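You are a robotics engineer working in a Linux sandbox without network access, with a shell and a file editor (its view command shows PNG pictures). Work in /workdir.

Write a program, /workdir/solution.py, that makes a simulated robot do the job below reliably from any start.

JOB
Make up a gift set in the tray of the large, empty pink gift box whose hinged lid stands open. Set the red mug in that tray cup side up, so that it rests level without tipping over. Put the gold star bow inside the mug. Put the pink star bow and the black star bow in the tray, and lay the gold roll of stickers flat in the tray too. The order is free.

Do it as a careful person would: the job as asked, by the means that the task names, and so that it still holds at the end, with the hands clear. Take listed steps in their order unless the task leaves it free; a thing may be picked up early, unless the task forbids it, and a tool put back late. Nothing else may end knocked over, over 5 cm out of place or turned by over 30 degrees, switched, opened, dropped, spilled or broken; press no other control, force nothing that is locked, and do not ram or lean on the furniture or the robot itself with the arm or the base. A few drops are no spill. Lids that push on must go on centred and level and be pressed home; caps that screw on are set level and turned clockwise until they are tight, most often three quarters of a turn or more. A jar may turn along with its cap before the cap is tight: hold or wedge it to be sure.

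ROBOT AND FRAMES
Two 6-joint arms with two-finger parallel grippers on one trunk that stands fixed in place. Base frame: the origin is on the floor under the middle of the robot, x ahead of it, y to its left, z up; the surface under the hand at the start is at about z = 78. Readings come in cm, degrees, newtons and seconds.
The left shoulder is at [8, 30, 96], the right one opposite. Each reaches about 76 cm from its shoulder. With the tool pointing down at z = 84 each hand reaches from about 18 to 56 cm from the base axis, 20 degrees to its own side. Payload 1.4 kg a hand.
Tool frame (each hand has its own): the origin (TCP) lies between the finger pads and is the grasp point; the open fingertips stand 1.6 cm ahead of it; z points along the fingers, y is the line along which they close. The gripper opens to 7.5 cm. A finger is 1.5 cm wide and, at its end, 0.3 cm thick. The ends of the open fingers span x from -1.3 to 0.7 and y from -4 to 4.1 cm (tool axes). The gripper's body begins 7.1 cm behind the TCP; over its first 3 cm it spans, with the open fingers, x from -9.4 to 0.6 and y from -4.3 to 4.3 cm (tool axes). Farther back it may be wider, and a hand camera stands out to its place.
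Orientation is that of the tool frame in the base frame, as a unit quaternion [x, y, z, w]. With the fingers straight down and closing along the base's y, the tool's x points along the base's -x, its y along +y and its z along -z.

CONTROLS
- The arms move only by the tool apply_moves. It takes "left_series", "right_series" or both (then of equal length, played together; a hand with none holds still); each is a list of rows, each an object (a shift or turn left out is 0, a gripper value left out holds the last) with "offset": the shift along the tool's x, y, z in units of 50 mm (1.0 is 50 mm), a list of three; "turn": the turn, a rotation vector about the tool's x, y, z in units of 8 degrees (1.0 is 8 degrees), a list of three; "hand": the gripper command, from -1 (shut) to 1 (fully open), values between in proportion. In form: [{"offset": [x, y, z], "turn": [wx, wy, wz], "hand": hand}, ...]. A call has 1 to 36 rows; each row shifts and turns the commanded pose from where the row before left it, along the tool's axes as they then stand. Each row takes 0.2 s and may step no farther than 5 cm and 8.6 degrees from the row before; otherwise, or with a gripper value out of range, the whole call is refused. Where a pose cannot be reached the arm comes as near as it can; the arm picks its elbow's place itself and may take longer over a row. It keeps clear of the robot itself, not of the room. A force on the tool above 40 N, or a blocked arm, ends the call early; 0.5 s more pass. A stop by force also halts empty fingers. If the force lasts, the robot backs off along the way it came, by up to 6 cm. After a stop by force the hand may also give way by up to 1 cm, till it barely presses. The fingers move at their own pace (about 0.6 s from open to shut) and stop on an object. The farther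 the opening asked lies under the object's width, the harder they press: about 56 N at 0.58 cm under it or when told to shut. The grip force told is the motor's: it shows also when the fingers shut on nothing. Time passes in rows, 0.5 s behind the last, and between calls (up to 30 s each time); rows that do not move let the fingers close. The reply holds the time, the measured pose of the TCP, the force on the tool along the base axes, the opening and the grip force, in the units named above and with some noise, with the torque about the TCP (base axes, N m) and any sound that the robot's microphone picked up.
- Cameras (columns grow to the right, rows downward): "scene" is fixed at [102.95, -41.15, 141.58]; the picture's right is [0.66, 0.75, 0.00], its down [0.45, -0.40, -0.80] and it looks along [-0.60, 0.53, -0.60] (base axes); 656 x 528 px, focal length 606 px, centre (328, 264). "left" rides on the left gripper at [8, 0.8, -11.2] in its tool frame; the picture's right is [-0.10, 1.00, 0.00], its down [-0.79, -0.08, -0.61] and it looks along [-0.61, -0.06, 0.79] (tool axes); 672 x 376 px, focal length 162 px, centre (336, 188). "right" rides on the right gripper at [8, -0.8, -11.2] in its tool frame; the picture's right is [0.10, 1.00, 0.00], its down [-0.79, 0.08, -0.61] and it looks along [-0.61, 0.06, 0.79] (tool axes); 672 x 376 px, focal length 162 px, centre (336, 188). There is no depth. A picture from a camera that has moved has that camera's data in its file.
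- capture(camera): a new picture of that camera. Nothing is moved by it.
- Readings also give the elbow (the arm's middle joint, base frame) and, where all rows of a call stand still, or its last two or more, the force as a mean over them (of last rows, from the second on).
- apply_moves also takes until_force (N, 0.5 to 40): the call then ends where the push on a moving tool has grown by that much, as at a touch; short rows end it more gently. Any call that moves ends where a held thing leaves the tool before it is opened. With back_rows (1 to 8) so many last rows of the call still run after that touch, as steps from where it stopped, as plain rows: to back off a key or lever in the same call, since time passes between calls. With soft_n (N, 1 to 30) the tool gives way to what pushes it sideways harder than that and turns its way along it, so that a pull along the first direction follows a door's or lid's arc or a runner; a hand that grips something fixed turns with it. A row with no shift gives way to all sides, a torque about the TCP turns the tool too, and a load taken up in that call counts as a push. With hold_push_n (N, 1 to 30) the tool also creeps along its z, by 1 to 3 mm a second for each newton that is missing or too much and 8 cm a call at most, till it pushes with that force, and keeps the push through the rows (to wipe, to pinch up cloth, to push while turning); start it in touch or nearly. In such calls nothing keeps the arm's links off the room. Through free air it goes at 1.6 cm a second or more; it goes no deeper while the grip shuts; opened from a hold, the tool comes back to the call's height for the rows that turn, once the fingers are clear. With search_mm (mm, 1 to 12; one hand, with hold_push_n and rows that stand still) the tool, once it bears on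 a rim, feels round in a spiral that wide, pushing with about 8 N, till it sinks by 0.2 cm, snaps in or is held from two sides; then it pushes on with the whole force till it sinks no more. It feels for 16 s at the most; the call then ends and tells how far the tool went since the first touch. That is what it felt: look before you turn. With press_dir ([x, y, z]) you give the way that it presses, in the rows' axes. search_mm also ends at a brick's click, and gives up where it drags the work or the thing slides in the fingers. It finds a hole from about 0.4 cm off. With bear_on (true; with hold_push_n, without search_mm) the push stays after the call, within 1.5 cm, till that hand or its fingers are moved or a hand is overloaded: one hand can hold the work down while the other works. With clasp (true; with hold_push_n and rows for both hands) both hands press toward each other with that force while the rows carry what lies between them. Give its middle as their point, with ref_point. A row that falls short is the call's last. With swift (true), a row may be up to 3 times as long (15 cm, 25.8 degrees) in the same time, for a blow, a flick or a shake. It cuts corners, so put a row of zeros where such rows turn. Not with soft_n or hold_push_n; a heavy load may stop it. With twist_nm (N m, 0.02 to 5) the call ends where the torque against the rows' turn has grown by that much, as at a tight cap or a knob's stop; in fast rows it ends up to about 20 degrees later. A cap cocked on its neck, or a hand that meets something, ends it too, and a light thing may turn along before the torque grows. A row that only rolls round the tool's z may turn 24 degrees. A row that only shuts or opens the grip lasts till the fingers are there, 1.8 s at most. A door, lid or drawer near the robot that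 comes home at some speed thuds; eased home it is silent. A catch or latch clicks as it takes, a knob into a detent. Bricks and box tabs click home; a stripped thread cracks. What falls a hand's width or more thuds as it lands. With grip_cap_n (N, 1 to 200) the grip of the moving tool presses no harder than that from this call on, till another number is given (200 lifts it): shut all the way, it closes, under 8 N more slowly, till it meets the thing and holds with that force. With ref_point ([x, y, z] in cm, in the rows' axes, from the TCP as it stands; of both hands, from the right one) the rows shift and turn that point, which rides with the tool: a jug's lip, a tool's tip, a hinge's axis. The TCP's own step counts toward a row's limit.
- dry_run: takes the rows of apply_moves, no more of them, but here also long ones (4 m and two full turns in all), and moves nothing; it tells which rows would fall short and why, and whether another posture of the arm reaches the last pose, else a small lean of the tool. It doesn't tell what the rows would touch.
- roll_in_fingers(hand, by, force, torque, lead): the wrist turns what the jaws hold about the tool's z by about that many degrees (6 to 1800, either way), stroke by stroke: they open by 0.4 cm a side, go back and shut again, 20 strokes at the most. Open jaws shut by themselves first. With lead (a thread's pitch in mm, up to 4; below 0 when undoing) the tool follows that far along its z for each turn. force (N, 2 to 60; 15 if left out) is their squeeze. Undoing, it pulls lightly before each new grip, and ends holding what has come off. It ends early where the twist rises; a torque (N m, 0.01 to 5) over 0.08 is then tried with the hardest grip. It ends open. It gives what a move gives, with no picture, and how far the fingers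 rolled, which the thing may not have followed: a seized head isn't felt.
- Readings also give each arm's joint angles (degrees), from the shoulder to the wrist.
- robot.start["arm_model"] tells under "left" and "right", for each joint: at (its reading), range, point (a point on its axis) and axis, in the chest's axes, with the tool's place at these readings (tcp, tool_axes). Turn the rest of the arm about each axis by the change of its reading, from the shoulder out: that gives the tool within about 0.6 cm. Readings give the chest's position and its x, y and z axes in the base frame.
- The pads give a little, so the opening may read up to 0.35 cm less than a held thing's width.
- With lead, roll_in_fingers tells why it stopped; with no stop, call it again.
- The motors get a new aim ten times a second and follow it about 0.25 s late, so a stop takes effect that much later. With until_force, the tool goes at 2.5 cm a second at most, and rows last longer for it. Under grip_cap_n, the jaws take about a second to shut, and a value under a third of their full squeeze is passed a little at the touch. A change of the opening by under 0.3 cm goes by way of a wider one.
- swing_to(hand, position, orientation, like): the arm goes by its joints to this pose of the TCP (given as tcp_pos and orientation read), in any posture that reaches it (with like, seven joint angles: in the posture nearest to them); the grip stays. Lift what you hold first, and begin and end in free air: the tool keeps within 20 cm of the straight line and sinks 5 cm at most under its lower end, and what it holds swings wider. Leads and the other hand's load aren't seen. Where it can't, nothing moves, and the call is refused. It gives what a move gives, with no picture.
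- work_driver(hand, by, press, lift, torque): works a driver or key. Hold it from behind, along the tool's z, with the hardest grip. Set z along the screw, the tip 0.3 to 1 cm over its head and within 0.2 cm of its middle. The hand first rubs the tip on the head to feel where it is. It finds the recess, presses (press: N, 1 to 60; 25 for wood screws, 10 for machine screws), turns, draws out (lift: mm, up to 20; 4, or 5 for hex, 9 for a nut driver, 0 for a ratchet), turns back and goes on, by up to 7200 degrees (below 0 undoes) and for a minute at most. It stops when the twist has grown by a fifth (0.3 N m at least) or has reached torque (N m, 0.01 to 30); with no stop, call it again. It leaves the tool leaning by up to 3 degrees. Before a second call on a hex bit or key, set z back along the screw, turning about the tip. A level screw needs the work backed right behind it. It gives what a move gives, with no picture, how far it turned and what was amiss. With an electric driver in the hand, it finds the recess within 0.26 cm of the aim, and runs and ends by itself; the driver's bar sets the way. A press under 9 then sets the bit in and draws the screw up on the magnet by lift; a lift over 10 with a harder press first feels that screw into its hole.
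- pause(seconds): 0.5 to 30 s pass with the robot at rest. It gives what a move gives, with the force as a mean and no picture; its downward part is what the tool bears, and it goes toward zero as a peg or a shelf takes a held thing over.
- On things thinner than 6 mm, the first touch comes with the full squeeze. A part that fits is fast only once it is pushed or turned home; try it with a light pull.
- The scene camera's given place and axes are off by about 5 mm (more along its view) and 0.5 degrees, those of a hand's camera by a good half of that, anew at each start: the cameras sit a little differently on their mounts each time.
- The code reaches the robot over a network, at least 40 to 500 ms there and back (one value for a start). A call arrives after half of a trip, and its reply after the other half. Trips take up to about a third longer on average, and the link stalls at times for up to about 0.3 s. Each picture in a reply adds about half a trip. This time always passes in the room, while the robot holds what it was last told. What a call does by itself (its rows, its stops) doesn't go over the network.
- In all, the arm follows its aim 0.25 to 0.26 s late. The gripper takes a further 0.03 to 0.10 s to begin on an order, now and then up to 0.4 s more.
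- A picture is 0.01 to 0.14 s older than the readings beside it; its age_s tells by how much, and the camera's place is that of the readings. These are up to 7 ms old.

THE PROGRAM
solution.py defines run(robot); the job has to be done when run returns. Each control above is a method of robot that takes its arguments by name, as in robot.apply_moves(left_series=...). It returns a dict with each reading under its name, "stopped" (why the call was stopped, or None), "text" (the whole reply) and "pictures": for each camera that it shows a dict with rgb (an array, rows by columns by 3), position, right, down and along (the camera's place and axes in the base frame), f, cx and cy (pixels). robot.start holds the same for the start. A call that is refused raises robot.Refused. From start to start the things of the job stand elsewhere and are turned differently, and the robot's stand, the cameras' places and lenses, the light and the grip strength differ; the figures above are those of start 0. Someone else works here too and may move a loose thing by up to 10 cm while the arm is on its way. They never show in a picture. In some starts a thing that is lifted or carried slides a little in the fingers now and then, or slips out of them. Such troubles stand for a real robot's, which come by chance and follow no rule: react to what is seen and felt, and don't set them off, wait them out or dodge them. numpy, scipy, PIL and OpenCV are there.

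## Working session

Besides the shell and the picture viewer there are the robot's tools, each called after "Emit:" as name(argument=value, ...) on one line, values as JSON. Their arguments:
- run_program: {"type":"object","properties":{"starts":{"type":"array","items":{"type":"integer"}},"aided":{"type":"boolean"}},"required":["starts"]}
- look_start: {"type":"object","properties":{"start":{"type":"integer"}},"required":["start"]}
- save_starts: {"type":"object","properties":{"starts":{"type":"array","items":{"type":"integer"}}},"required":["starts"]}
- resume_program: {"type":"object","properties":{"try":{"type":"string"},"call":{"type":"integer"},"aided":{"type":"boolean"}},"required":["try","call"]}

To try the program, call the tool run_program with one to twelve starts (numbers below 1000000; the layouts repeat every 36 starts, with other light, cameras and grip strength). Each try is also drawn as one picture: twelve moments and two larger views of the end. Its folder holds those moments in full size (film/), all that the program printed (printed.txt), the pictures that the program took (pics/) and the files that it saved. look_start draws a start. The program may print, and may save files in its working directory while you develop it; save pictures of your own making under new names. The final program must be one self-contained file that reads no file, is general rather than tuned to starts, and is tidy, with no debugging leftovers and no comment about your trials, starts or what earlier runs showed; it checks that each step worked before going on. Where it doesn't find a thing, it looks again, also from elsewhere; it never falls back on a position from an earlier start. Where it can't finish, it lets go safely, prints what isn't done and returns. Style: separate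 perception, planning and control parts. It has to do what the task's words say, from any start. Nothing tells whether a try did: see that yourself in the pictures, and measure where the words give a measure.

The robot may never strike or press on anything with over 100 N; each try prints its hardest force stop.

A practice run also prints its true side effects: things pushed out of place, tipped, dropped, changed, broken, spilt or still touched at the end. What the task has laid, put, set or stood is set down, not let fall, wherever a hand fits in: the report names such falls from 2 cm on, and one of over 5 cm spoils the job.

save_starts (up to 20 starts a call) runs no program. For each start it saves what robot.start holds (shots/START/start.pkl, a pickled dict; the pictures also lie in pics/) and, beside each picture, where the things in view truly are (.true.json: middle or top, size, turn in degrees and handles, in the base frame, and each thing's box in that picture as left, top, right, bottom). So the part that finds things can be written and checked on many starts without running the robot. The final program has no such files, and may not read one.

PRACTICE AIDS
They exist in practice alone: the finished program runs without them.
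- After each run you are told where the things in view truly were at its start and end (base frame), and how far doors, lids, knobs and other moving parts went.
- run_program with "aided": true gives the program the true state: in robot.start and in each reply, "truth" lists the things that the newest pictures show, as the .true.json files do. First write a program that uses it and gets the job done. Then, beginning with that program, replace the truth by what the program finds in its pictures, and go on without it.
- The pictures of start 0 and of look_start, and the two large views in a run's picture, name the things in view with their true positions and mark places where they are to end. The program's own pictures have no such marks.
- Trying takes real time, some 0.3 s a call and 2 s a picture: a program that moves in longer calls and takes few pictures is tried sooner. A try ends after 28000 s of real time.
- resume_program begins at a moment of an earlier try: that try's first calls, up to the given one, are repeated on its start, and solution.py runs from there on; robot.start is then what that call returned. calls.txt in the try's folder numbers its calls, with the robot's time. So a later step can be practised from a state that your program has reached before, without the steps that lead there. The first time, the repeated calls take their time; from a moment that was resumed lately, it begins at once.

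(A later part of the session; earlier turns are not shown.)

Emit:
run_program(starts=[0], aided=true)

```text
start 0: the program ran to its end; ended at 189 s after 143 calls; force stops 0; side effects: mug is still touched; picture: runs/008_start0/film.png
truly, at the start (base frame, cm): mug middle [60.0, 21.9, 82.7], turned 25.0 degrees; pink large magnetic gift box tray top [72.0, -9.0, 78.2], turned -92.0 degrees; star bow middle [40.2, 42.5, 78.9], turned 168.0 degrees; star bow middle [32.6, 16.4, 78.9], turned -68.0 degrees; star bow middle [30.4, 27.0, 78.9], turned 9.0 degrees; seal sticker roll middle [49.4, -18.6, 79.5], turned -152.0 degrees; cord offcut middle [41.9, -27.0, 78.2]; black rag middle [42.4, -3.0, 78.2]; ribbon spool middle [63.0, 59.0, 79.4], turned -164.0 degrees; large magnetic gift box middle [72.0, -9.0, 81.5], turned -92.0 degrees; gold magnetic gift box ribbon tab middle [80.8, 25.0, 79.3], turned to 0.0 degrees (shut -150.0, open 150.0)
truly, at the end (base frame, cm): mug middle [58.8, 21.9, 86.1], turned 27.0 degrees; pink large magnetic gift box tray top [72.0, -9.0, 78.2], turned -92.0 degrees; star bow middle [66.5, -19.4, 79.2], turned -138.0 degrees; star bow middle [69.1, -1.2, 79.2], turned -94.0 degrees; seal sticker roll middle [66.5, -10.0, 79.8], turned -149.0 degrees; black rag middle [42.4, -3.0, 78.2]; gold magnetic gift box lid middle [85.8, 25.0, 82.9], turned to -0.0 degrees (shut 0.0, open 125.0); large magnetic gift box middle [72.0, -9.0, 81.5], turned -92.0 degrees; magnetic gift box middle [87.0, 25.0, 80.5], turned -90.0 degrees; cord offcut middle [41.9, -27.0, 78.2]; pink sliding gift box ribbon tab middle [83.4, 49.0, 80.3], turned to -0.0 degrees (shut -150.0, open 150.0); ribbon spool middle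 [63.0, 59.0, 79.4], turned -164.0 degrees
truly, parts that move: gold magnetic gift box ribbon tab turns from -150 (shut) to 150 (open) degrees: 0 at the start, 0 to 0 on the way, 0 at the end; pink sliding gift box ribbon tab turns from -150 (shut) to 150 (open) degrees: -0 at the start, -0 to -0 on the way, -0 at the end; gold magnetic gift box lid turns from 0 (shut) to 125 (open) degrees: -0 at the start, -0 to -0 on the way, -0 at the end; pink sliding gift box drawer slides from 0 (shut) to 100 (open) mm: -0 at the start, -0 to -0 on the way, -0 at the end; pink large magnetic gift box lid turns from 0 (shut) to 125 (open) degrees: 125 at the start, 125 to 125 on the way, 125 at the end; pink large magnetic gift box ribbon tab turns from -150 (shut) to 150 (open) degrees: -124.6 at the start, -124.6 to -124.6 on the way, -124.6 at the end
Setback: no place for the red mug
on.py", line 1628, in run
    Job(robot).run()
    ~~~~~~~~~~~~~~^^
  File "solution.py", line 1472, in run
    self.recover(arm)
    ~~~~~~~~~~~~^^^^^
  File "solution.py", line 1619, in recover
    self.set_down(arm, TABLE, None)
    ~~~~~~~~~~~~~^^^^^^^^^^^^^^^^^^
  File "solution.py", line 1651, in g
    try: r = f(self, *a, **k)
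             ~^^^^^^^^^^^^^^^
  File "solution.py", line 1585, in set_down
    spot, pose = landing()
                 ~~~~~~~^^
  File "solution.py", line 1580, in landing
    raise Setback(f"no place for the {name}")
<run_path>.Setback: no place for the red mug
```

```bash
cd /workdir && ls && wc -l src/*.py && cat src/p0_head.py src/p1_geom.py
```

```text
build.sh
data.py
devlib.py
layouts.txt
load.py
mont.py
named.pkl
pics
pnp0.py
runs
shots
solution.py
src
start0
t_beam.py
t_box.py
t_crop.py
t_dims.py
t_err.py
t_geo.py
t_learn.py
t_like.py
t_map.py
t_maps.py
t_model.py
t_mount.py
t_named.py
t_plan.py
t_wb.py
v
   71 src/dev.py
   45 src/p0_head.py
  228 src/p1_geom.py
  317 src/p2a_perception.py
  186 src/p2b_things.py
  141 src/p2c_world.py
  391 src/p3_planning.py
  131 src/p4_control.py
  189 src/p5_job.py
 1699 total
"""Make up a gift set: mug, sticker roll and two bows into the tray, the gold bow into the mug.

Parts: geometry, perception, planning, control, and the job that ties them together.
Lengths are in cm and angles in degrees, in the base frame unless said otherwise.
"""
from copy import copy
from dataclasses import dataclass, field, replace

import cv2
import numpy as np
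from scipy.ndimage import gaussian_filter1d
from scipy.spatial.transform import Rotation

TABLE_Z = 78.0
UP = np.array([0.0, 0.0, 1.0])
SIDES = ("left", "right")

# The gift box, in its own frame: x from the front wall to the hinge, y across, z up from the table.
BOX_HALF = np.array([12.58, 17.27])
BOX_FOOT, BOX_HEIGHT = 0.15, 7.0
BOX_WALL = 0.27
TRAY_FLOOR, TRAY_LINING = 0.2, 0.5
LID_LEAN, LID_LENGTH, LID_FLAP, LID_OVERHANG = 35.2, 25.4, 3.8, 0.1


@dataclass(frozen=True)
class Kind:
    """A round thing of the job."""
    radius: float
    height: float


BOX, MUG, ROLL = "pink gift box", "red mug", "gold roll of stickers"
GOLD_BOW, PINK_BOW, BLACK_BOW = "gold star bow", "pink star bow", "black star bow"
BOWS = (GOLD_BOW, PINK_BOW, BLACK_BOW)
KINDS = {
    MUG: Kind(3.9, 9.5),
    ROLL: Kind(3.2, 3.0),
    GOLD_BOW: Kind(2.55, 1.9),
    PINK_BOW: Kind(2.55, 1.9),
    BLACK_BOW: Kind(2.55, 1.9),
}
MUG_WALL = 0.4
# Middle line of the mug's handle: distance from the mug's axis, height over its foot.
HANDLE = np.array([[4.5, 7.9], [5.6, 7.8], [6.6, 7.1], [7.2, 5.8], [7.0, 4.5], [6.3, 3.4], [5.3, 2.7], [4.4, 2.4]])


# ======================================================================================
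# Geometry
# ======================================================================================

def turn(axis, degrees):
    """Rotation matrices about base axis 0, 1 or 2, for any array of angles."""
    angle = np.radians(np.asarray(degrees, float))
    i, j = (axis + 1) % 3, (axis + 2) % 3
    matrix = np.zeros(angle.shape + (3, 3))
    matrix[..., axis, axis] = 1.0
    matrix[..., i, i] = matrix[..., j, j] = np.cos(angle)
    matrix[..., j, i] = np.sin(angle)
    matrix[..., i, j] = -np.sin(angle)
    return matrix


def from_vector(degrees):
    return Rotation.from_rotvec(degrees, degrees=True).as_matrix()


def to_vector(matrix):
    return Rotation.from_matrix(matrix).as_rotvec(degrees=True)


def wrap(degrees):
    return (np.asarray(degrees) + 180.0) % 360.0 - 180.0


def bearing(vector):
    vector = np.asarray(vector)
    return np.degrees(np.arctan2(vector[..., 1], vector[..., 0]))


def heading(degrees):
    """Level unit vectors."""
    angle = np.radians(np.asarray(degrees, float))
    return np.stack([np.cos(angle), np.sin(angle), np.zeros_like(angle)], -1)


def length(vectors):
    return np.linalg.norm(vectors, axis=-1)


def apart(first, second):
    """Distance as seen from above."""
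    return length(first[..., :2] - second[..., :2])


def unit(vectors):
    return vectors / np.maximum(length(vectors), 1e-9)[..., None]


def ramp(values, low, high):
    return np.clip((values - low) / (high - low), 0.0, 1.0)


def grid(*axes):
    """All combinations of the given values, one to a row."""
    return np.stack([part.ravel() for part in np.meshgrid(*axes, indexing="ij")], -1).astype(float)


def at_height(xy, z):
    xy = np.asarray(xy, float)[..., :2]
    return np.concatenate([xy, np.broadcast_to(np.asarray(z, float)[..., None], xy.shape[:-1] + (1,))], -1)


@dataclass
class Pose:
    """A place and the axes that go with it; both may be arrays of several."""
    p: np.ndarray
    R: np.ndarray

    def __getitem__(self, index):
        return Pose(self.p[index], self.R[index])

    def __matmul__(self, other):
        """A pose given in this frame, in the base frame."""
        return Pose(self.p + (self.R @ other.p[..., None])[..., 0], self.R @ other.R)

    def inverse(self):
        return Pose(-self.p @ self.R, self.R.T)

    def shifted(self, shift):
        p = self.p + shift
        return Pose(p, np.broadcast_to(self.R, p.shape + (3,)))

    def outward(self, points):
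        """Points given in this frame, in the base frame."""
        points = np.asarray(points, float)
        if points.ndim == 1:
            return self.p + self.R @ points
        return self.p[..., None, :] + points @ np.swapaxes(self.R, -1, -2)

    def inward(self, points):
        """Points given in the base frame, in this (single) frame."""
        return (points - self.p) @ self.R


def box_slabs():
    """The box's walls, lid and flap in its own frame, each as (frame, half sizes)."""
    (depth, width), thin = BOX_HALF, BOX_WALL / 2
    middle, high = (BOX_HEIGHT + BOX_FOOT) / 2, (BOX_HEIGHT - BOX_FOOT) / 2
    slabs = []
    for sign in (1, -1):
        slabs.append((Pose(np.array([sign * (depth - thin), 0, middle]), np.eye(3)), (thin, width, high)))
        slabs.append((Pose(np.array([0, sign * (width - thin), middle]), np.eye(3)), (depth, thin, high)))
    hinge, width = Pose(np.array([depth + thin, 0, BOX_HEIGHT]), turn(1, LID_LEAN)), width + LID_OVERHANG
    slabs.append((Pose(hinge.outward([0, 0, LID_LENGTH / 2]), hinge.R), (thin, width, LID_LENGTH / 2)))
    slabs.append((Pose(hinge.outward([-LID_FLAP / 2, 0, LID_LENGTH]), hinge.R), (LID_FLAP / 2, width, thin)))
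    return [(frame, np.array(half)) for frame, half in slabs]


BOX_SLABS = box_slabs()

# The arms. Joint vectors are (swing, shoulder, elbow, wrist pitch, wrist lean, roll).
SWING_AXIS = {"left": np.array([6.0, 30.0, 0.0]), "right": np.array([6.0, -30.0, 0.0])}
SHOULDER_OUT, SHOULDER_Z = 2.0, 96.0
UPPER_ARM, FOREARM, WRIST_LINK = 26.4, 25.21, 7.38
ELBOW_STRAIGHT = 13.77
WRIST_IN_TOOL = np.array([-4.4, 0.0, -16.65])
JOINT_LOW = np.array([-140.0, -88.0, 0.0, -88.0, -88.0, -118.0])
JOINT_HIGH = np.array([140.0, 118.0, 175.0, 88.0, 88.0, 118.0])
FINGERS_DOWN = np.diag([-1.0, 1.0, -1.0])
FULL_OPENING = 7.5


def tool_axes(yaw, tilt, bank=0.0):
    """Fingers down, tipped toward the bearing `yaw` by `tilt`; with no bank they close along a level line."""
    return turn(2, yaw) @ turn(1, -np.asarray(tilt, float)) @ turn(0, bank) @ FINGERS_DOWN


def tool_angles(axes):
    """The yaw, tilt and bank of `tool_axes`."""
    return Rotation.from_matrix(axes @ FINGERS_DOWN).as_euler("ZYX", degrees=True) * [1, -1, 1]


def inverse_kinematics(side, pose):
    """Joint angles for tool poses, and the length of arm to spare (below zero: out of reach)."""
    wrist = pose.outward(WRIST_IN_TOOL) - SWING_AXIS[side]
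    swing = bearing(wrist)
    m = turn(2, -swing) @ pose.R @ FINGERS_DOWN
    pitch = np.pi + np.arctan2(m[..., 0, 2], m[..., 2, 2])
    lean = -np.arcsin(np.clip(m[..., 1, 2], -1, 1))
    roll = np.arctan2(m[..., 1, 0], m[..., 1, 1])
    out = length(wrist[..., :2]) - SHOULDER_OUT - WRIST_LINK * np.sin(pitch)
    up = wrist[..., 2] - SHOULDER_Z - WRIST_LINK * np.cos(pitch)
    span = np.hypot(out, up)
    bend = np.arccos(np.clip((span ** 2 - UPPER_ARM ** 2 - FOREARM ** 2) / (2 * UPPER_ARM * FOREARM), -1, 1))
    shoulder = np.arctan2(out, up) - np.arctan2(FOREARM * np.sin(bend), UPPER_ARM + FOREARM * np.cos(bend))
    elbow = bend + np.radians(ELBOW_STRAIGHT)
    angles = [np.radians(swing), shoulder, elbow, pitch - shoulder - elbow, lean, roll]
    return np.degrees(np.stack(angles, -1)), UPPER_ARM + FOREARM - span


def arm_points(side, joints):
    """Shoulder, elbow, wrist pitch joint and wrist middle."""
    ahead = heading(joints[..., 0])
    points = [SWING_AXIS[side] + SHOULDER_OUT * ahead + SHOULDER_Z * UP]
    slants = np.cumsum(joints[..., 1:4], -1) - [0.0, ELBOW_STRAIGHT, 0.0]
    for k, link in enumerate((UPPER_ARM, FOREARM, WRIST_LINK)):
        slant = np.radians(slants[..., k, None])
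        points.append(points[-1] + link * (np.sin(slant) * ahead + np.cos(slant) * UP))
    return np.stack(points, -2)


def wrist_axes(joints):
    pitch = joints[..., 1:4].sum(-1) - 180.0
    return turn(2, joints[..., 0]) @ turn(1, pitch) @ turn(0, joints[..., 4]) @ turn(2, joints[..., 5]) @ FINGERS_DOWN


# A finger's cross-sections in the tool frame: z, the least and the greatest x, thickness.
FINGER = np.array([[1.6, -0.9, 0.6, 0.3], [-0.5, -3.0, 0.7, 0.7], [-2.3, -4.6, 0.7, 1.3],
                   [-4.1, -6.6, 0.7, 1.95], [-5.3, -10.0, 0.7, 2.3], [-6.8, -10.0, 0.7, 2.3]])
GRIPPER_BODY = np.array([[-10.4, -5.0, -9.0], [0.8, 5.0, -6.2]])
CAMERA_IN_TOOL = np.array([8.6, 0.0, -11.9])


def finger_corners(opening, sign):
    """The four corners of each cross-section of one finger, in the tool frame."""
    return np.array([[[x, sign * (opening / 2 + y), z] for x in (low, high) for y in (0, thick)]
                     for z, low, high, thick in FINGER])


def chain(first, last, radius, spacing):
    """Spheres (x, y, z, radius) along a line."""
    count = int(np.ceil(length(np.subtract(last, first)) / spacing)) + 1
    return np.column_stack([np.linspace(first, last, count), np.full(count, radius)])


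def gripper_spheres(opening):
    """Spheres that stand for the fingers, the gripper's body, the wrist and the hand camera."""
    spheres = []
    for z in (1.3, 0.4, -0.6, -1.8, -3.2, -4.7, -6.2):
        low, high, thick = (np.interp(-z, -FINGER[:, 0], FINGER[:, k]) for k in (1, 2, 3))
        radius = max(0.3, thick / 2)
        for sign in (1, -1):
            y = sign * (opening / 2 + thick - radius)
            spheres.append(chain((high - radius, y, z), (low + radius, y, z), radius, 4.5))
    spheres += [chain((x, -3.0, -8.0), (x, 3.0, -8.0), 1.6, 3.0) for x in (-0.8, -8.8)]
    spheres.append([[-4.4, 0, -12, 3.6], [-4.4, 0, -17, 3.6], [-10, 0, -17.5, 5.0]])
    spheres.append(chain((0, 0, -11.8), CAMERA_IN_TOOL - (2, 0, 0), 0.9, 1.7))
    spheres += [[[*(CAMERA_IN_TOOL + (0, y, 0)), 1.6]] for y in (-0.8, 0.8)]
    return np.vstack(spheres)


# The robot's own beam, and its shoulders and mast as posts (place, radius, top).
BEAM = (Pose(np.array([5.6, 0.0, 83.0]), np.eye(3)), np.array([10.8, 43.0, 3.3]))
POSTS = [(SWING_AXIS["left"], 5.5, 104.0), (SWING_AXIS["right"], 5.5, 104.0), (np.zeros(3), 5.0, 170.0)]


def slab_distance(points, frame, half):
    return length(np.maximum(np.abs(frame.inward(points)) - half, 0.0))


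def post_distance(points, foot, radius, top):
    beside = np.maximum(apart(points, foot) - radius, 0.0)
    return np.hypot(beside, np.maximum(points[..., 2] - top, 0.0))


def slab_depth(origin, rays, frame, half):
    """How many ray lengths away each ray meets a slab (infinite if it does not)."""
    start, way = frame.inward(origin), rays @ frame.R
    way = np.where(np.abs(way) < 1e-9, 1e-9, way)
    low, high = (-half - start) / way, (half - start) / way
    enter, leave = np.minimum(low, high).max(-1), np.maximum(low, high).min(-1)
    return np.where((enter < leave) & (enter > 0), enter, np.inf)
```

```bash
cd /workdir && cat src/p3_planning.py
```

```text
# ======================================================================================
# Planning
# ======================================================================================

@dataclass(frozen=True)
class Handling:
    """How the fingers take a thing."""
    tip_height: float   # of the fingertips over the thing's foot
    approach: float     # opening on the way down
    widths: tuple       # openings that tell that it is held
    release: float      # opening to let go
    force: float
    slant: float        # how far off level it may be set down


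HANDLING = {
    MUG: Handling(7.0, 3.2, (0.15, 1.8), 2.4, 200.0, 0.0),
    ROLL: Handling(0.9, FULL_OPENING, (5.7, 6.8), FULL_OPENING, 30.0, 15.0),
    **{bow: Handling(0.4, FULL_OPENING, (4.2, 5.5), 6.0, 25.0, 30.0) for bow in BOWS},
}
GRIP_POINT = np.array([-0.3, 0.0, 0.6])
FINGERTIPS = np.array([[-0.9, 0.0, 1.6], [0.6, 0.0, 1.6]])
TILTS = np.array([-15.0, 0, 10, 20, 30, 35, 40, 45, 50, 55, 60, 65, 70, 75])
YAWS = np.array([-90.0, -60, -40, -20, 0, 20, 40, 60, 90])
TRAVEL_Z = 91.5
RELAY_COST = 1.5
ROOMY = 8.0
LAST_DROP = 1.2     # from this height a small thing may be let go where the hand cannot get lower


@dataclass
class Grip:
    """A thing in the fingers."""
    name: str
    pose: Pose     # of the thing, in the tool frame
    rim: int       # which side of the mug is pinched
    width: float

    def spheres(self):
        kind = KINDS[self.name]
        rings = [at_height((kind.radius - 0.9) * RIM[::9], z) for z in np.arange(0.9, kind.height, 3.8)]
        return np.column_stack([self.pose.outward(np.vstack(rings)), np.full(8 * len(rings), 0.9)])


@dataclass
class Move:
    """One hand takes one thing to a spot in the tray, on the table or over the mug."""
    name: str
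    side: str
    axes: np.ndarray
    rim: int
    goal: str
    spot: np.ndarray
    cost: float


# ---- Room and reach ------------------------------------------------------------------

def room(world, points, ignore=()):
    """The distance from points to the nearest thing, wall or part of the robot's stand, up to ROOMY."""
    slabs = [BEAM] + [(world.box @ frame, half) for frame, half in BOX_SLABS]
    posts = POSTS + [(pose.p, KINDS[name].radius, pose.p[2] + KINDS[name].height)
                     for name, pose in world.things.items() if name not in ignore]
    if MUG in world.things and "handle" not in ignore:
        bearings = world.handle_bearings()
        bearings = bearings[np.unique(np.linspace(0, len(bearings) - 1, 8).astype(int))]
        on_handle = world.things[MUG].outward(handle_points(bearings)[:, :4].reshape(-1, 3))
        posts += [(point, 0.6, point[2] + 0.6) for point in on_handle]
    flat = points.reshape(-1, 3)
    x, y, z = np.ascontiguousarray(flat.T, np.float32)
    distance = np.full(len(flat), ROOMY)

    def near(low, high):
        low, high = np.float32(low - ROOMY), np.float32(high + ROOMY)
        return np.flatnonzero((z < high[2]) & (x > low[0]) & (x < high[0]) & (y > low[1]) & (y < high[1]))

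    for frame, half in slabs:
        extent = np.abs(frame.R) @ half
        index = near(frame.p - extent, frame.p + extent)
        distance[index] = np.minimum(distance[index], slab_distance(flat[index], frame, half))
    for foot, radius, top in posts:
        index = near(foot - radius, at_height(foot + radius, top))
        distance[index] = np.minimum(distance[index], post_distance(flat[index], foot, radius, top))
    return distance.reshape(points.shape[:-1])


def clearance(world, poses, spheres, ignore=()):
    """The least gap round spheres that ride on the tool. The table counts for those behind the fingers."""
    centres = poses.outward(spheres[:, :3])
    gap = room(world, centres, ignore)
    gap = np.where(spheres[:, 2] < -5.0, np.minimum(gap, centres[..., 2] - TABLE_Z - 0.3), gap)
    return (gap - spheres[:, 3]).min(-1)


def gap_cost(gap):
    return np.where(gap < 0.4, np.inf, 3.0 * ramp(gap, 2.2, 0.4) ** 2)


def reach_cost(calibration, poses):
    joints, spare = inverse_kinematics(calibration.side, calibration.read(poses))
    margin = np.minimum(joints - JOINT_LOW, JOINT_HIGH - joints).min(-1)
    cost = 1.5 * ramp(spare, 3.0, 0.3) ** 2 + ramp(margin, 10.0, 0.0) ** 2
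    return np.where((spare < 0.3) | (margin < 0.0), np.inf, cost)


# ---- Poses at a thing ----------------------------------------------------------------

def rim_sides(name):
    return np.array([1, -1] if name == MUG else [0])


def grasp_pose(name, foot, axes, rim):
    """The tool with these axes about a thing that stands on `foot`; the mug is pinched at its rim."""
    beside = (KINDS[MUG].radius - MUG_WALL / 2) * np.asarray(rim)[..., None] * axes[..., 1]
    height = foot[..., 2] + HANDLING[name].tip_height - (axes[..., 2, :] @ FINGERTIPS.T).min(-1)
    return Pose(at_height(foot + beside - axes @ GRIP_POINT, height), axes)


def setting_pose(world, grip, foot, axes):
    """The tool with about these axes where the held thing's foot is at `foot`, or as low as the ground allows."""
    kind = KINDS[grip.name]
    if grip.name == MUG:
        axes = levelled(axes, grip)
    lowest = (np.vstack([grip.pose.outward(kind.radius * RIM), FINGERTIPS]) @ axes[2]).min()
    height = max(foot[2] - axes[2] @ grip.pose.p, world.on_ground(foot)[2] - lowest)
    return Pose(at_height(foot - axes @ grip.pose.outward(UP * min(kind.height / 2, 1.5)), height), axes)


def levelled(axes, grip):
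    """The nearest axes of the tool at which the held thing is upright."""
    up = axes @ grip.pose.R[:, 2]
    return from_vector(unit(np.cross(up, UP)) * np.degrees(np.arccos(np.clip(up[2], -1, 1)))) @ axes


def hover(name, pose):
    """Straight over a grasp, with the fingertips just clear of the thing's top."""
    return pose.shifted(UP * (KINDS[name].height - HANDLING[name].tip_height + 1.3))


def above(world, side, name, poses, feet):
    """Where the tool comes down from: high enough to look, and to lift a thing over the tray's wall.

    Near the end of the arm's reach, that is a little closer to the shoulder for small things.
    """
    rise = np.where(world.in_tray(feet) & (feet[..., 2] < TABLE_Z + 2), BOX_HEIGHT + 1.8, 3.0)
    tops = Pose(at_height(poses.p, np.maximum(poses.p[..., 2] + rise, TRAVEL_Z)), poses.R)
    if name == MUG:
        return tops
    pull = np.clip(3.0 - inverse_kinematics(side, tops)[1], 0.0, 0.3 * (tops.p[..., 2] - poses.p[..., 2]))
    return tops.shifted(-pull[..., None] * heading(bearing(tops.p - SWING_AXIS[side])))


def rate_poses(world, calibration, name, feet, opening, ignore):
    """The cost of having the tool at a thing on each of `feet`, indexed [foot, yaw, tilt, rim side].

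    The tool's yaw is counted from the arm's own bearing to the thing.
    """
    side, rims = calibration.side, rim_sides(name)
    cost = np.full((len(feet), len(YAWS), len(TILTS), len(rims)), np.inf)
    farthest = 52.0 + 26.0 * np.sin(np.radians(TILTS)) * np.cos(np.radians(YAWS[:, None])) + 3.0 * (name == MUG)
    index = np.nonzero((apart(feet, SWING_AXIS[side])[:, None, None, None] < farthest[..., None]) & (cost > 0))
    feet, yaw, tilt = feet[index[0]], YAWS[index[1]], TILTS[index[2]]
    poses = grasp_pose(name, feet, tool_axes(bearing(feet - SWING_AXIS[side]) + yaw, tilt), rims[index[3]])
    total = ((tilt - 20) / 40) ** 2 + 0.6 * (yaw / 60) ** 2
    total += np.maximum(reach_cost(calibration, poses), reach_cost(calibration, above(world, side, name, poses, feet)))
    alive = np.isfinite(total)
    total[alive] += gap_cost(clearance(world, poses[alive], gripper_spheres(opening), ignore))
    alive = np.isfinite(total) & ~world.in_tray(feet) & (feet[:, 2] < TABLE_Z + 2)
    if name != MUG and alive.any():
        swept = grid((-1.0, 0.5), np.linspace(-1, 1, 17) * (FULL_OPENING / 2 + 0.4), (1.4,))
        swept = swept[np.abs(swept[:, 1]) > KINDS[name].radius]
        total[alive] += 2.0 * world.clutter_at(poses[alive].outward(swept)).mean(-1)
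    cost[index] = total
    return cost


def option_axes(side, foot, yaw, tilt):
    """The tool's axes for indices of `rate_poses`."""
    return tool_axes(bearing(foot - SWING_AXIS[side]) + YAWS[yaw], TILTS[tilt])


class Landings:
    """The ways in which one hand can set a thing down on each of several spots."""

    def __init__(self, world, calibration, name, spots, goal):
        self.name, self.spots = name, spots
        ignore = (name, MUG, "handle") if MUG in (name, goal) else (name,)
        self.yaws = bearing(spots - SWING_AXIS[calibration.side])[:, None] + YAWS
        self.cost = rate_poses(world, calibration, name, spots, HANDLING[name].release, ignore)
        if goal != MUG:
            gap = room(world, spots + UP, ignore) - KINDS[name].radius
            self.cost += (gap_cost(gap - 0.2) + spots[:, 2] - world.on_ground(spots)[:, 2])[:, None, None, None]
        if name == MUG:
            points = spots[:, None, None] + handle_points(bearing(RIM))[:, [2, 3, 5]]
            cost = gap_cost(room(world, points, ignore).min(-1) - 1.0)
            turns = np.rint(world.handle_bearings() / 5).astype(int)
            self.handle_cost = np.max([np.roll(cost, -k, 1) for k in turns], 0)

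    def given(self, tool, rim, thing):
        """The cost [spot, yaw, tilt] for a thing with the axes `thing` that a tool with the axes `tool` holds."""
        side = list(rim_sides(self.name)).index(rim)
        yaw, tilt, _ = tool_angles(tool)
        slant = np.abs(TILTS - tilt) / (HANDLING[self.name].slant + 2.6)
        cost = self.cost[..., side] + np.where(slant > 1, np.inf, slant ** 2 * (self.name != MUG))
        if self.name == MUG:
            turned = bearing(thing[:, 0]) + self.yaws - yaw
            index = np.rint(turned / 5).astype(int) % len(RIM)
            cost = cost + np.take_along_axis(self.handle_cost, index, 1)[..., None]
        return cost


# ---- Choosing moves ------------------------------------------------------------------

def goal_spots(world, name, goal):
    """Places for a thing's foot: over the mug's mouth, on the tray's floor or on bare table."""
    radius = KINDS[name].radius
    if goal == MUG:
        return world.things[MUG].outward(UP * KINDS[MUG].height)[None]
    if goal == TRAY:
        limits = BOX_HALF - BOX_WALL - radius - 0.9
        spots = grid(*(np.linspace(-limit, limit, int(limit / 0.7) + 1) for limit in limits))
        drops = (0.0,) if name == MUG else (0.0, LAST_DROP)
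        return world.box.outward(np.vstack([at_height(spots, TRAY_FLOOR + drop) for drop in drops]))
    spots = at_height(grid(np.arange(24.0, 66.0, 3.0), np.arange(-51.0, 52.0, 3.0)), TABLE_Z)
    size = 2 * int((radius + 2.0) / CELL) + 1
    near = cv2.dilate(world.clutter, cv2.getStructuringElement(cv2.MORPH_ELLIPSE, (size, size)))
    free = (world.clutter_at(spots, near) < 0.3) & ~world.in_tray(spots)
    return spots[free & (room(world, spots + UP, (name,)) > radius + 2.0)]


def rate_picks(world, calibration, name, ignore=()):
    return rate_poses(world, calibration, name, world.things[name].p[None], HANDLING[name].approach, (name, *ignore))[0]


def direct_moves(world, calibration, landings, goal):
    """For each spot of `landings`, the best move of this hand that brings the thing there."""
    name, side = landings.name, calibration.side
    thing, costs = world.things[name], rate_picks(world, calibration, name)
    picks, totals = [(None, 0)], [np.full(len(landings.spots), np.inf)]
    for yaw, tilt, rim in np.argwhere(np.isfinite(costs)):
        if name == MUG or costs[yaw, tilt, rim] == costs[:, tilt, rim].min():
            picks.append((option_axes(side, thing.p, yaw, tilt), rim_sides(name)[rim]))
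            totals.append(costs[yaw, tilt, rim] + landings.given(*picks[-1], thing.R).min((1, 2)))
    return [Move(name, side, *picks[best], goal, spot, total)
            for spot, best, total in zip(landings.spots, np.argmin(totals, 0), np.min(totals, 0))]


def cheapest(moves):
    return min(moves, key=lambda move: move.cost)


def routes(world, calibrations, name):
    """The spots where a thing may end, and for each the first move of the best way there.

    That way is one move, or two with a stop on the table where the hand or the grip changes.
    """
    goal = MUG if name == GOLD_BOW else TRAY
    spots = goal_spots(world, name, goal)
    landings = [Landings(world, calibration, name, spots, goal) for calibration in calibrations]
    ways = [direct_moves(world, calibration, landing, goal) for calibration, landing in zip(calibrations, landings)]
    stops = goal_spots(world, name, TABLE)
    if len(stops) and cheapest(sum(ways, [])).cost > 0.5 + RELAY_COST:
        halts = [Landings(world, calibration, name, stops, TABLE) for calibration in calibrations]
        firsts = [cheapest(pair) for pair in zip(*(direct_moves(world, calibration, halt, TABLE)
                                                   for calibration, halt in zip(calibrations, halts)))]
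        arrival = np.array([move.cost for move in firsts])
        slant = np.abs(TILTS - TILTS[:, None]) / (HANDLING[name].slant + 2.6)
        for halt, landing in zip(halts, landings):
            retake = arrival[:, None] + halt.cost.min((1, 3))
            onward = (retake.min(0)[:, None] + np.where(slant > 1, np.inf, slant ** 2)
                      + landing.cost.min((1, 3))[:, None, :]).min(2)
            ways.append([replace(firsts[retake[:, costs.argmin()].argmin()], cost=costs.min() + RELAY_COST)
                         for costs in onward])
    return spots, [cheapest(options) for options in zip(*ways)]


def share_tray(plans, mug_first):
    """Gives each thing a spot of its own in the tray; returns the move that leads there, by name."""
    names = sorted(plans, key=lambda name: -KINDS[name].radius)
    chosen, totals = np.zeros((1, 0), int), np.zeros(1)
    for count, name in enumerate(names):
        spots, moves = plans[name]
        own = np.minimum([move.cost for move in moves], 100.0)
        usable = np.flatnonzero(own < 100.0) if own.min() < 100.0 else np.zeros(1, int)
        cost = totals[:, None] + own[usable]
        for k, other in enumerate(names[:count]):
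            gap = apart(plans[other][0][:, None], spots[usable]) - KINDS[name].radius - KINDS[other].radius
            crowding = np.minimum(gap_cost(gap - 0.7), 30.0)
            if other == MUG:
                crowding += 30.0 * ramp(gap, 5.5, 3.5) ** 2 if mug_first else ramp(gap, 5.0, 2.0)
            cost += crowding[chosen[:, k]]
        best = np.argsort(cost, axis=None)[:4000]
        earlier, spot = np.unravel_index(best, cost.shape)
        chosen, totals = np.column_stack([chosen[earlier], usable[spot]]), cost.ravel()[best]
    return {name: plans[name][1][spot] for name, spot in zip(names, chosen[0])}


def hemmed_in(world, calibrations, name):
    """Whether a thing would be much easier to take with the others gone."""
    now, alone = (min(rate_picks(world, calibration, name, ignore).min() for calibration in calibrations)
                  for ignore in ((), (*KINDS, "handle") if name != MUG else tuple(KINDS)))
    return now > alone + 2.0


def plan_move(world, calibrations, names):
    """The next move for these things, taken in their order as far as they can be moved well; or None."""
    names = sorted(names, key=lambda name: hemmed_in(world, calibrations, name))
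    plans = None
    for name in names:
        if name == GOLD_BOW:
            move = routes(world, calibrations, name)[1][0] if MUG in world.things else None
        else:
            plans = plans or {other: routes(world, calibrations, other) for other in names if other != GOLD_BOW}
            move = share_tray(plans, mug_first=name == MUG)[name]
        if move is not None and np.isfinite(move.cost):
            return move
    return None


def plan_landing(world, calibration, grip, tool, goal, wish):
    """The foot's place and the tool's pose for setting down what is held, near the spot `wish`; or None."""
    spots = goal_spots(world, grip.name, goal)
    if goal != MUG and wish is not None:
        spots = np.vstack([wish, spots])
    if not len(spots):
        return None
    landings = Landings(world, calibration, grip.name, spots, goal)
    level = levelled(tool.R, grip)
    cost = landings.given(level, grip.rim, level @ grip.pose.R)
    if wish is not None:
        cost = cost + 1.0 * apart(spots, wish)[:, None, None]
    spot, yaw, tilt = np.unravel_index(cost.argmin(), cost.shape)
    if not np.isfinite(cost[spot, yaw, tilt]):
        return None
    return spots[spot], setting_pose(world, grip, spots[spot], option_axes(calibration.side, spots[spot], yaw, tilt))


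# ---- Ways through the air ------------------------------------------------------------

def plan_travel(world, calibration, start, goal, spheres):
    """A way from one raised pose to another that swings round the shoulder and rises as it must; or None."""
    axis = SWING_AXIS[calibration.side]
    ends = []
    for pose in (start, goal):
        swing, (yaw, tilt, bank) = bearing(pose.p - axis), tool_angles(pose.R)
        ends.append([swing, apart(pose.p, axis), pose.p[2], wrap(yaw - swing), tilt, bank])
    progress = np.linspace(0.0, 1.0, 61)
    best, best_cost = None, np.inf
    for height, ease, pull in grid((0.0, 94.0, 97.0, 100.0), (0.1, 0.35), (0.0, 6.0, -6.0)):
        middle = np.minimum(ramp(progress, 0.0, ease), ramp(progress, 1.0, 1.0 - ease))
        along = ramp(progress, 0.1, 0.9) if height and ease < 0.2 else progress
        swing, radius, z, yaw, tilt, bank = (ends[0] + along[:, None] * np.subtract(ends[1], ends[0])).T
        z = z + middle * np.maximum(height - z, 0.0)
        radius = radius - pull * np.sin(np.pi * along)
        path = Pose(at_height(axis + radius[:, None] * heading(swing), z), tool_axes(swing + yaw, tilt, bank))
        inner = path[4:-4]
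        cost = np.minimum(reach_cost(calibration, inner), 20.0).mean()
        gap = clearance(world, path, spheres, (world.held,))
        if gap.min() < min(0.5, gap[0] - 0.1, gap[-1] - 0.1):
            continue
        cost += 10.0 * (ramp(gap, 3.5, 0.0) ** 2).mean() + 0.02 * length(np.diff(path.p, axis=0)).sum()
        if cost < best_cost:
            best, best_cost = path, cost
    return best


def parking_pose(side, swing):
    """The hand drawn up and swung out to its own side."""
    swing = swing if side == "left" else -swing
    return Pose(at_height(SWING_AXIS[side] + 36.0 * heading(swing), 97.0), tool_axes(swing, 20.0))


def plan_viewpoint(world, calibration, point, height):
    """A pose from which the hand's camera looks down on a point from about this height over it; or None."""
    swing = bearing(point - SWING_AXIS[calibration.side])
    ahead, z, yaw, tilt = grid(np.arange(-24.0, 1.0, 2.0), np.arange(92.0, 117.0, 4.0), YAWS, TILTS).T
    axes = tool_axes(swing + yaw, tilt)
    places = point + ahead[:, None] * heading(swing) - axes @ calibration.mount.p
    poses = Pose(at_height(places, z), axes)
    eyes = poses @ calibration.mount
    sight = point - eyes.p
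    local = unit(np.einsum("nij,ni->nj", eyes.R, sight))
    cost = (np.degrees(np.arctan2(length(sight[:, :2]), -sight[:, 2])) / 12) ** 2 + ((sight[:, 2] + height) / 10) ** 2
    cost[(local[:, 1] > -0.2) | (local[:, 2] < 0.7)] = np.inf
    cost += reach_cost(calibration, poses) + 0.5 * (yaw / 60) ** 2
    alive = np.isfinite(cost)
    if alive.any():
        cost[alive] += gap_cost(clearance(world, poses[alive], gripper_spheres(FULL_OPENING)) - 2.0)
    return poses[cost.argmin()] if np.isfinite(cost.min()) else None
```

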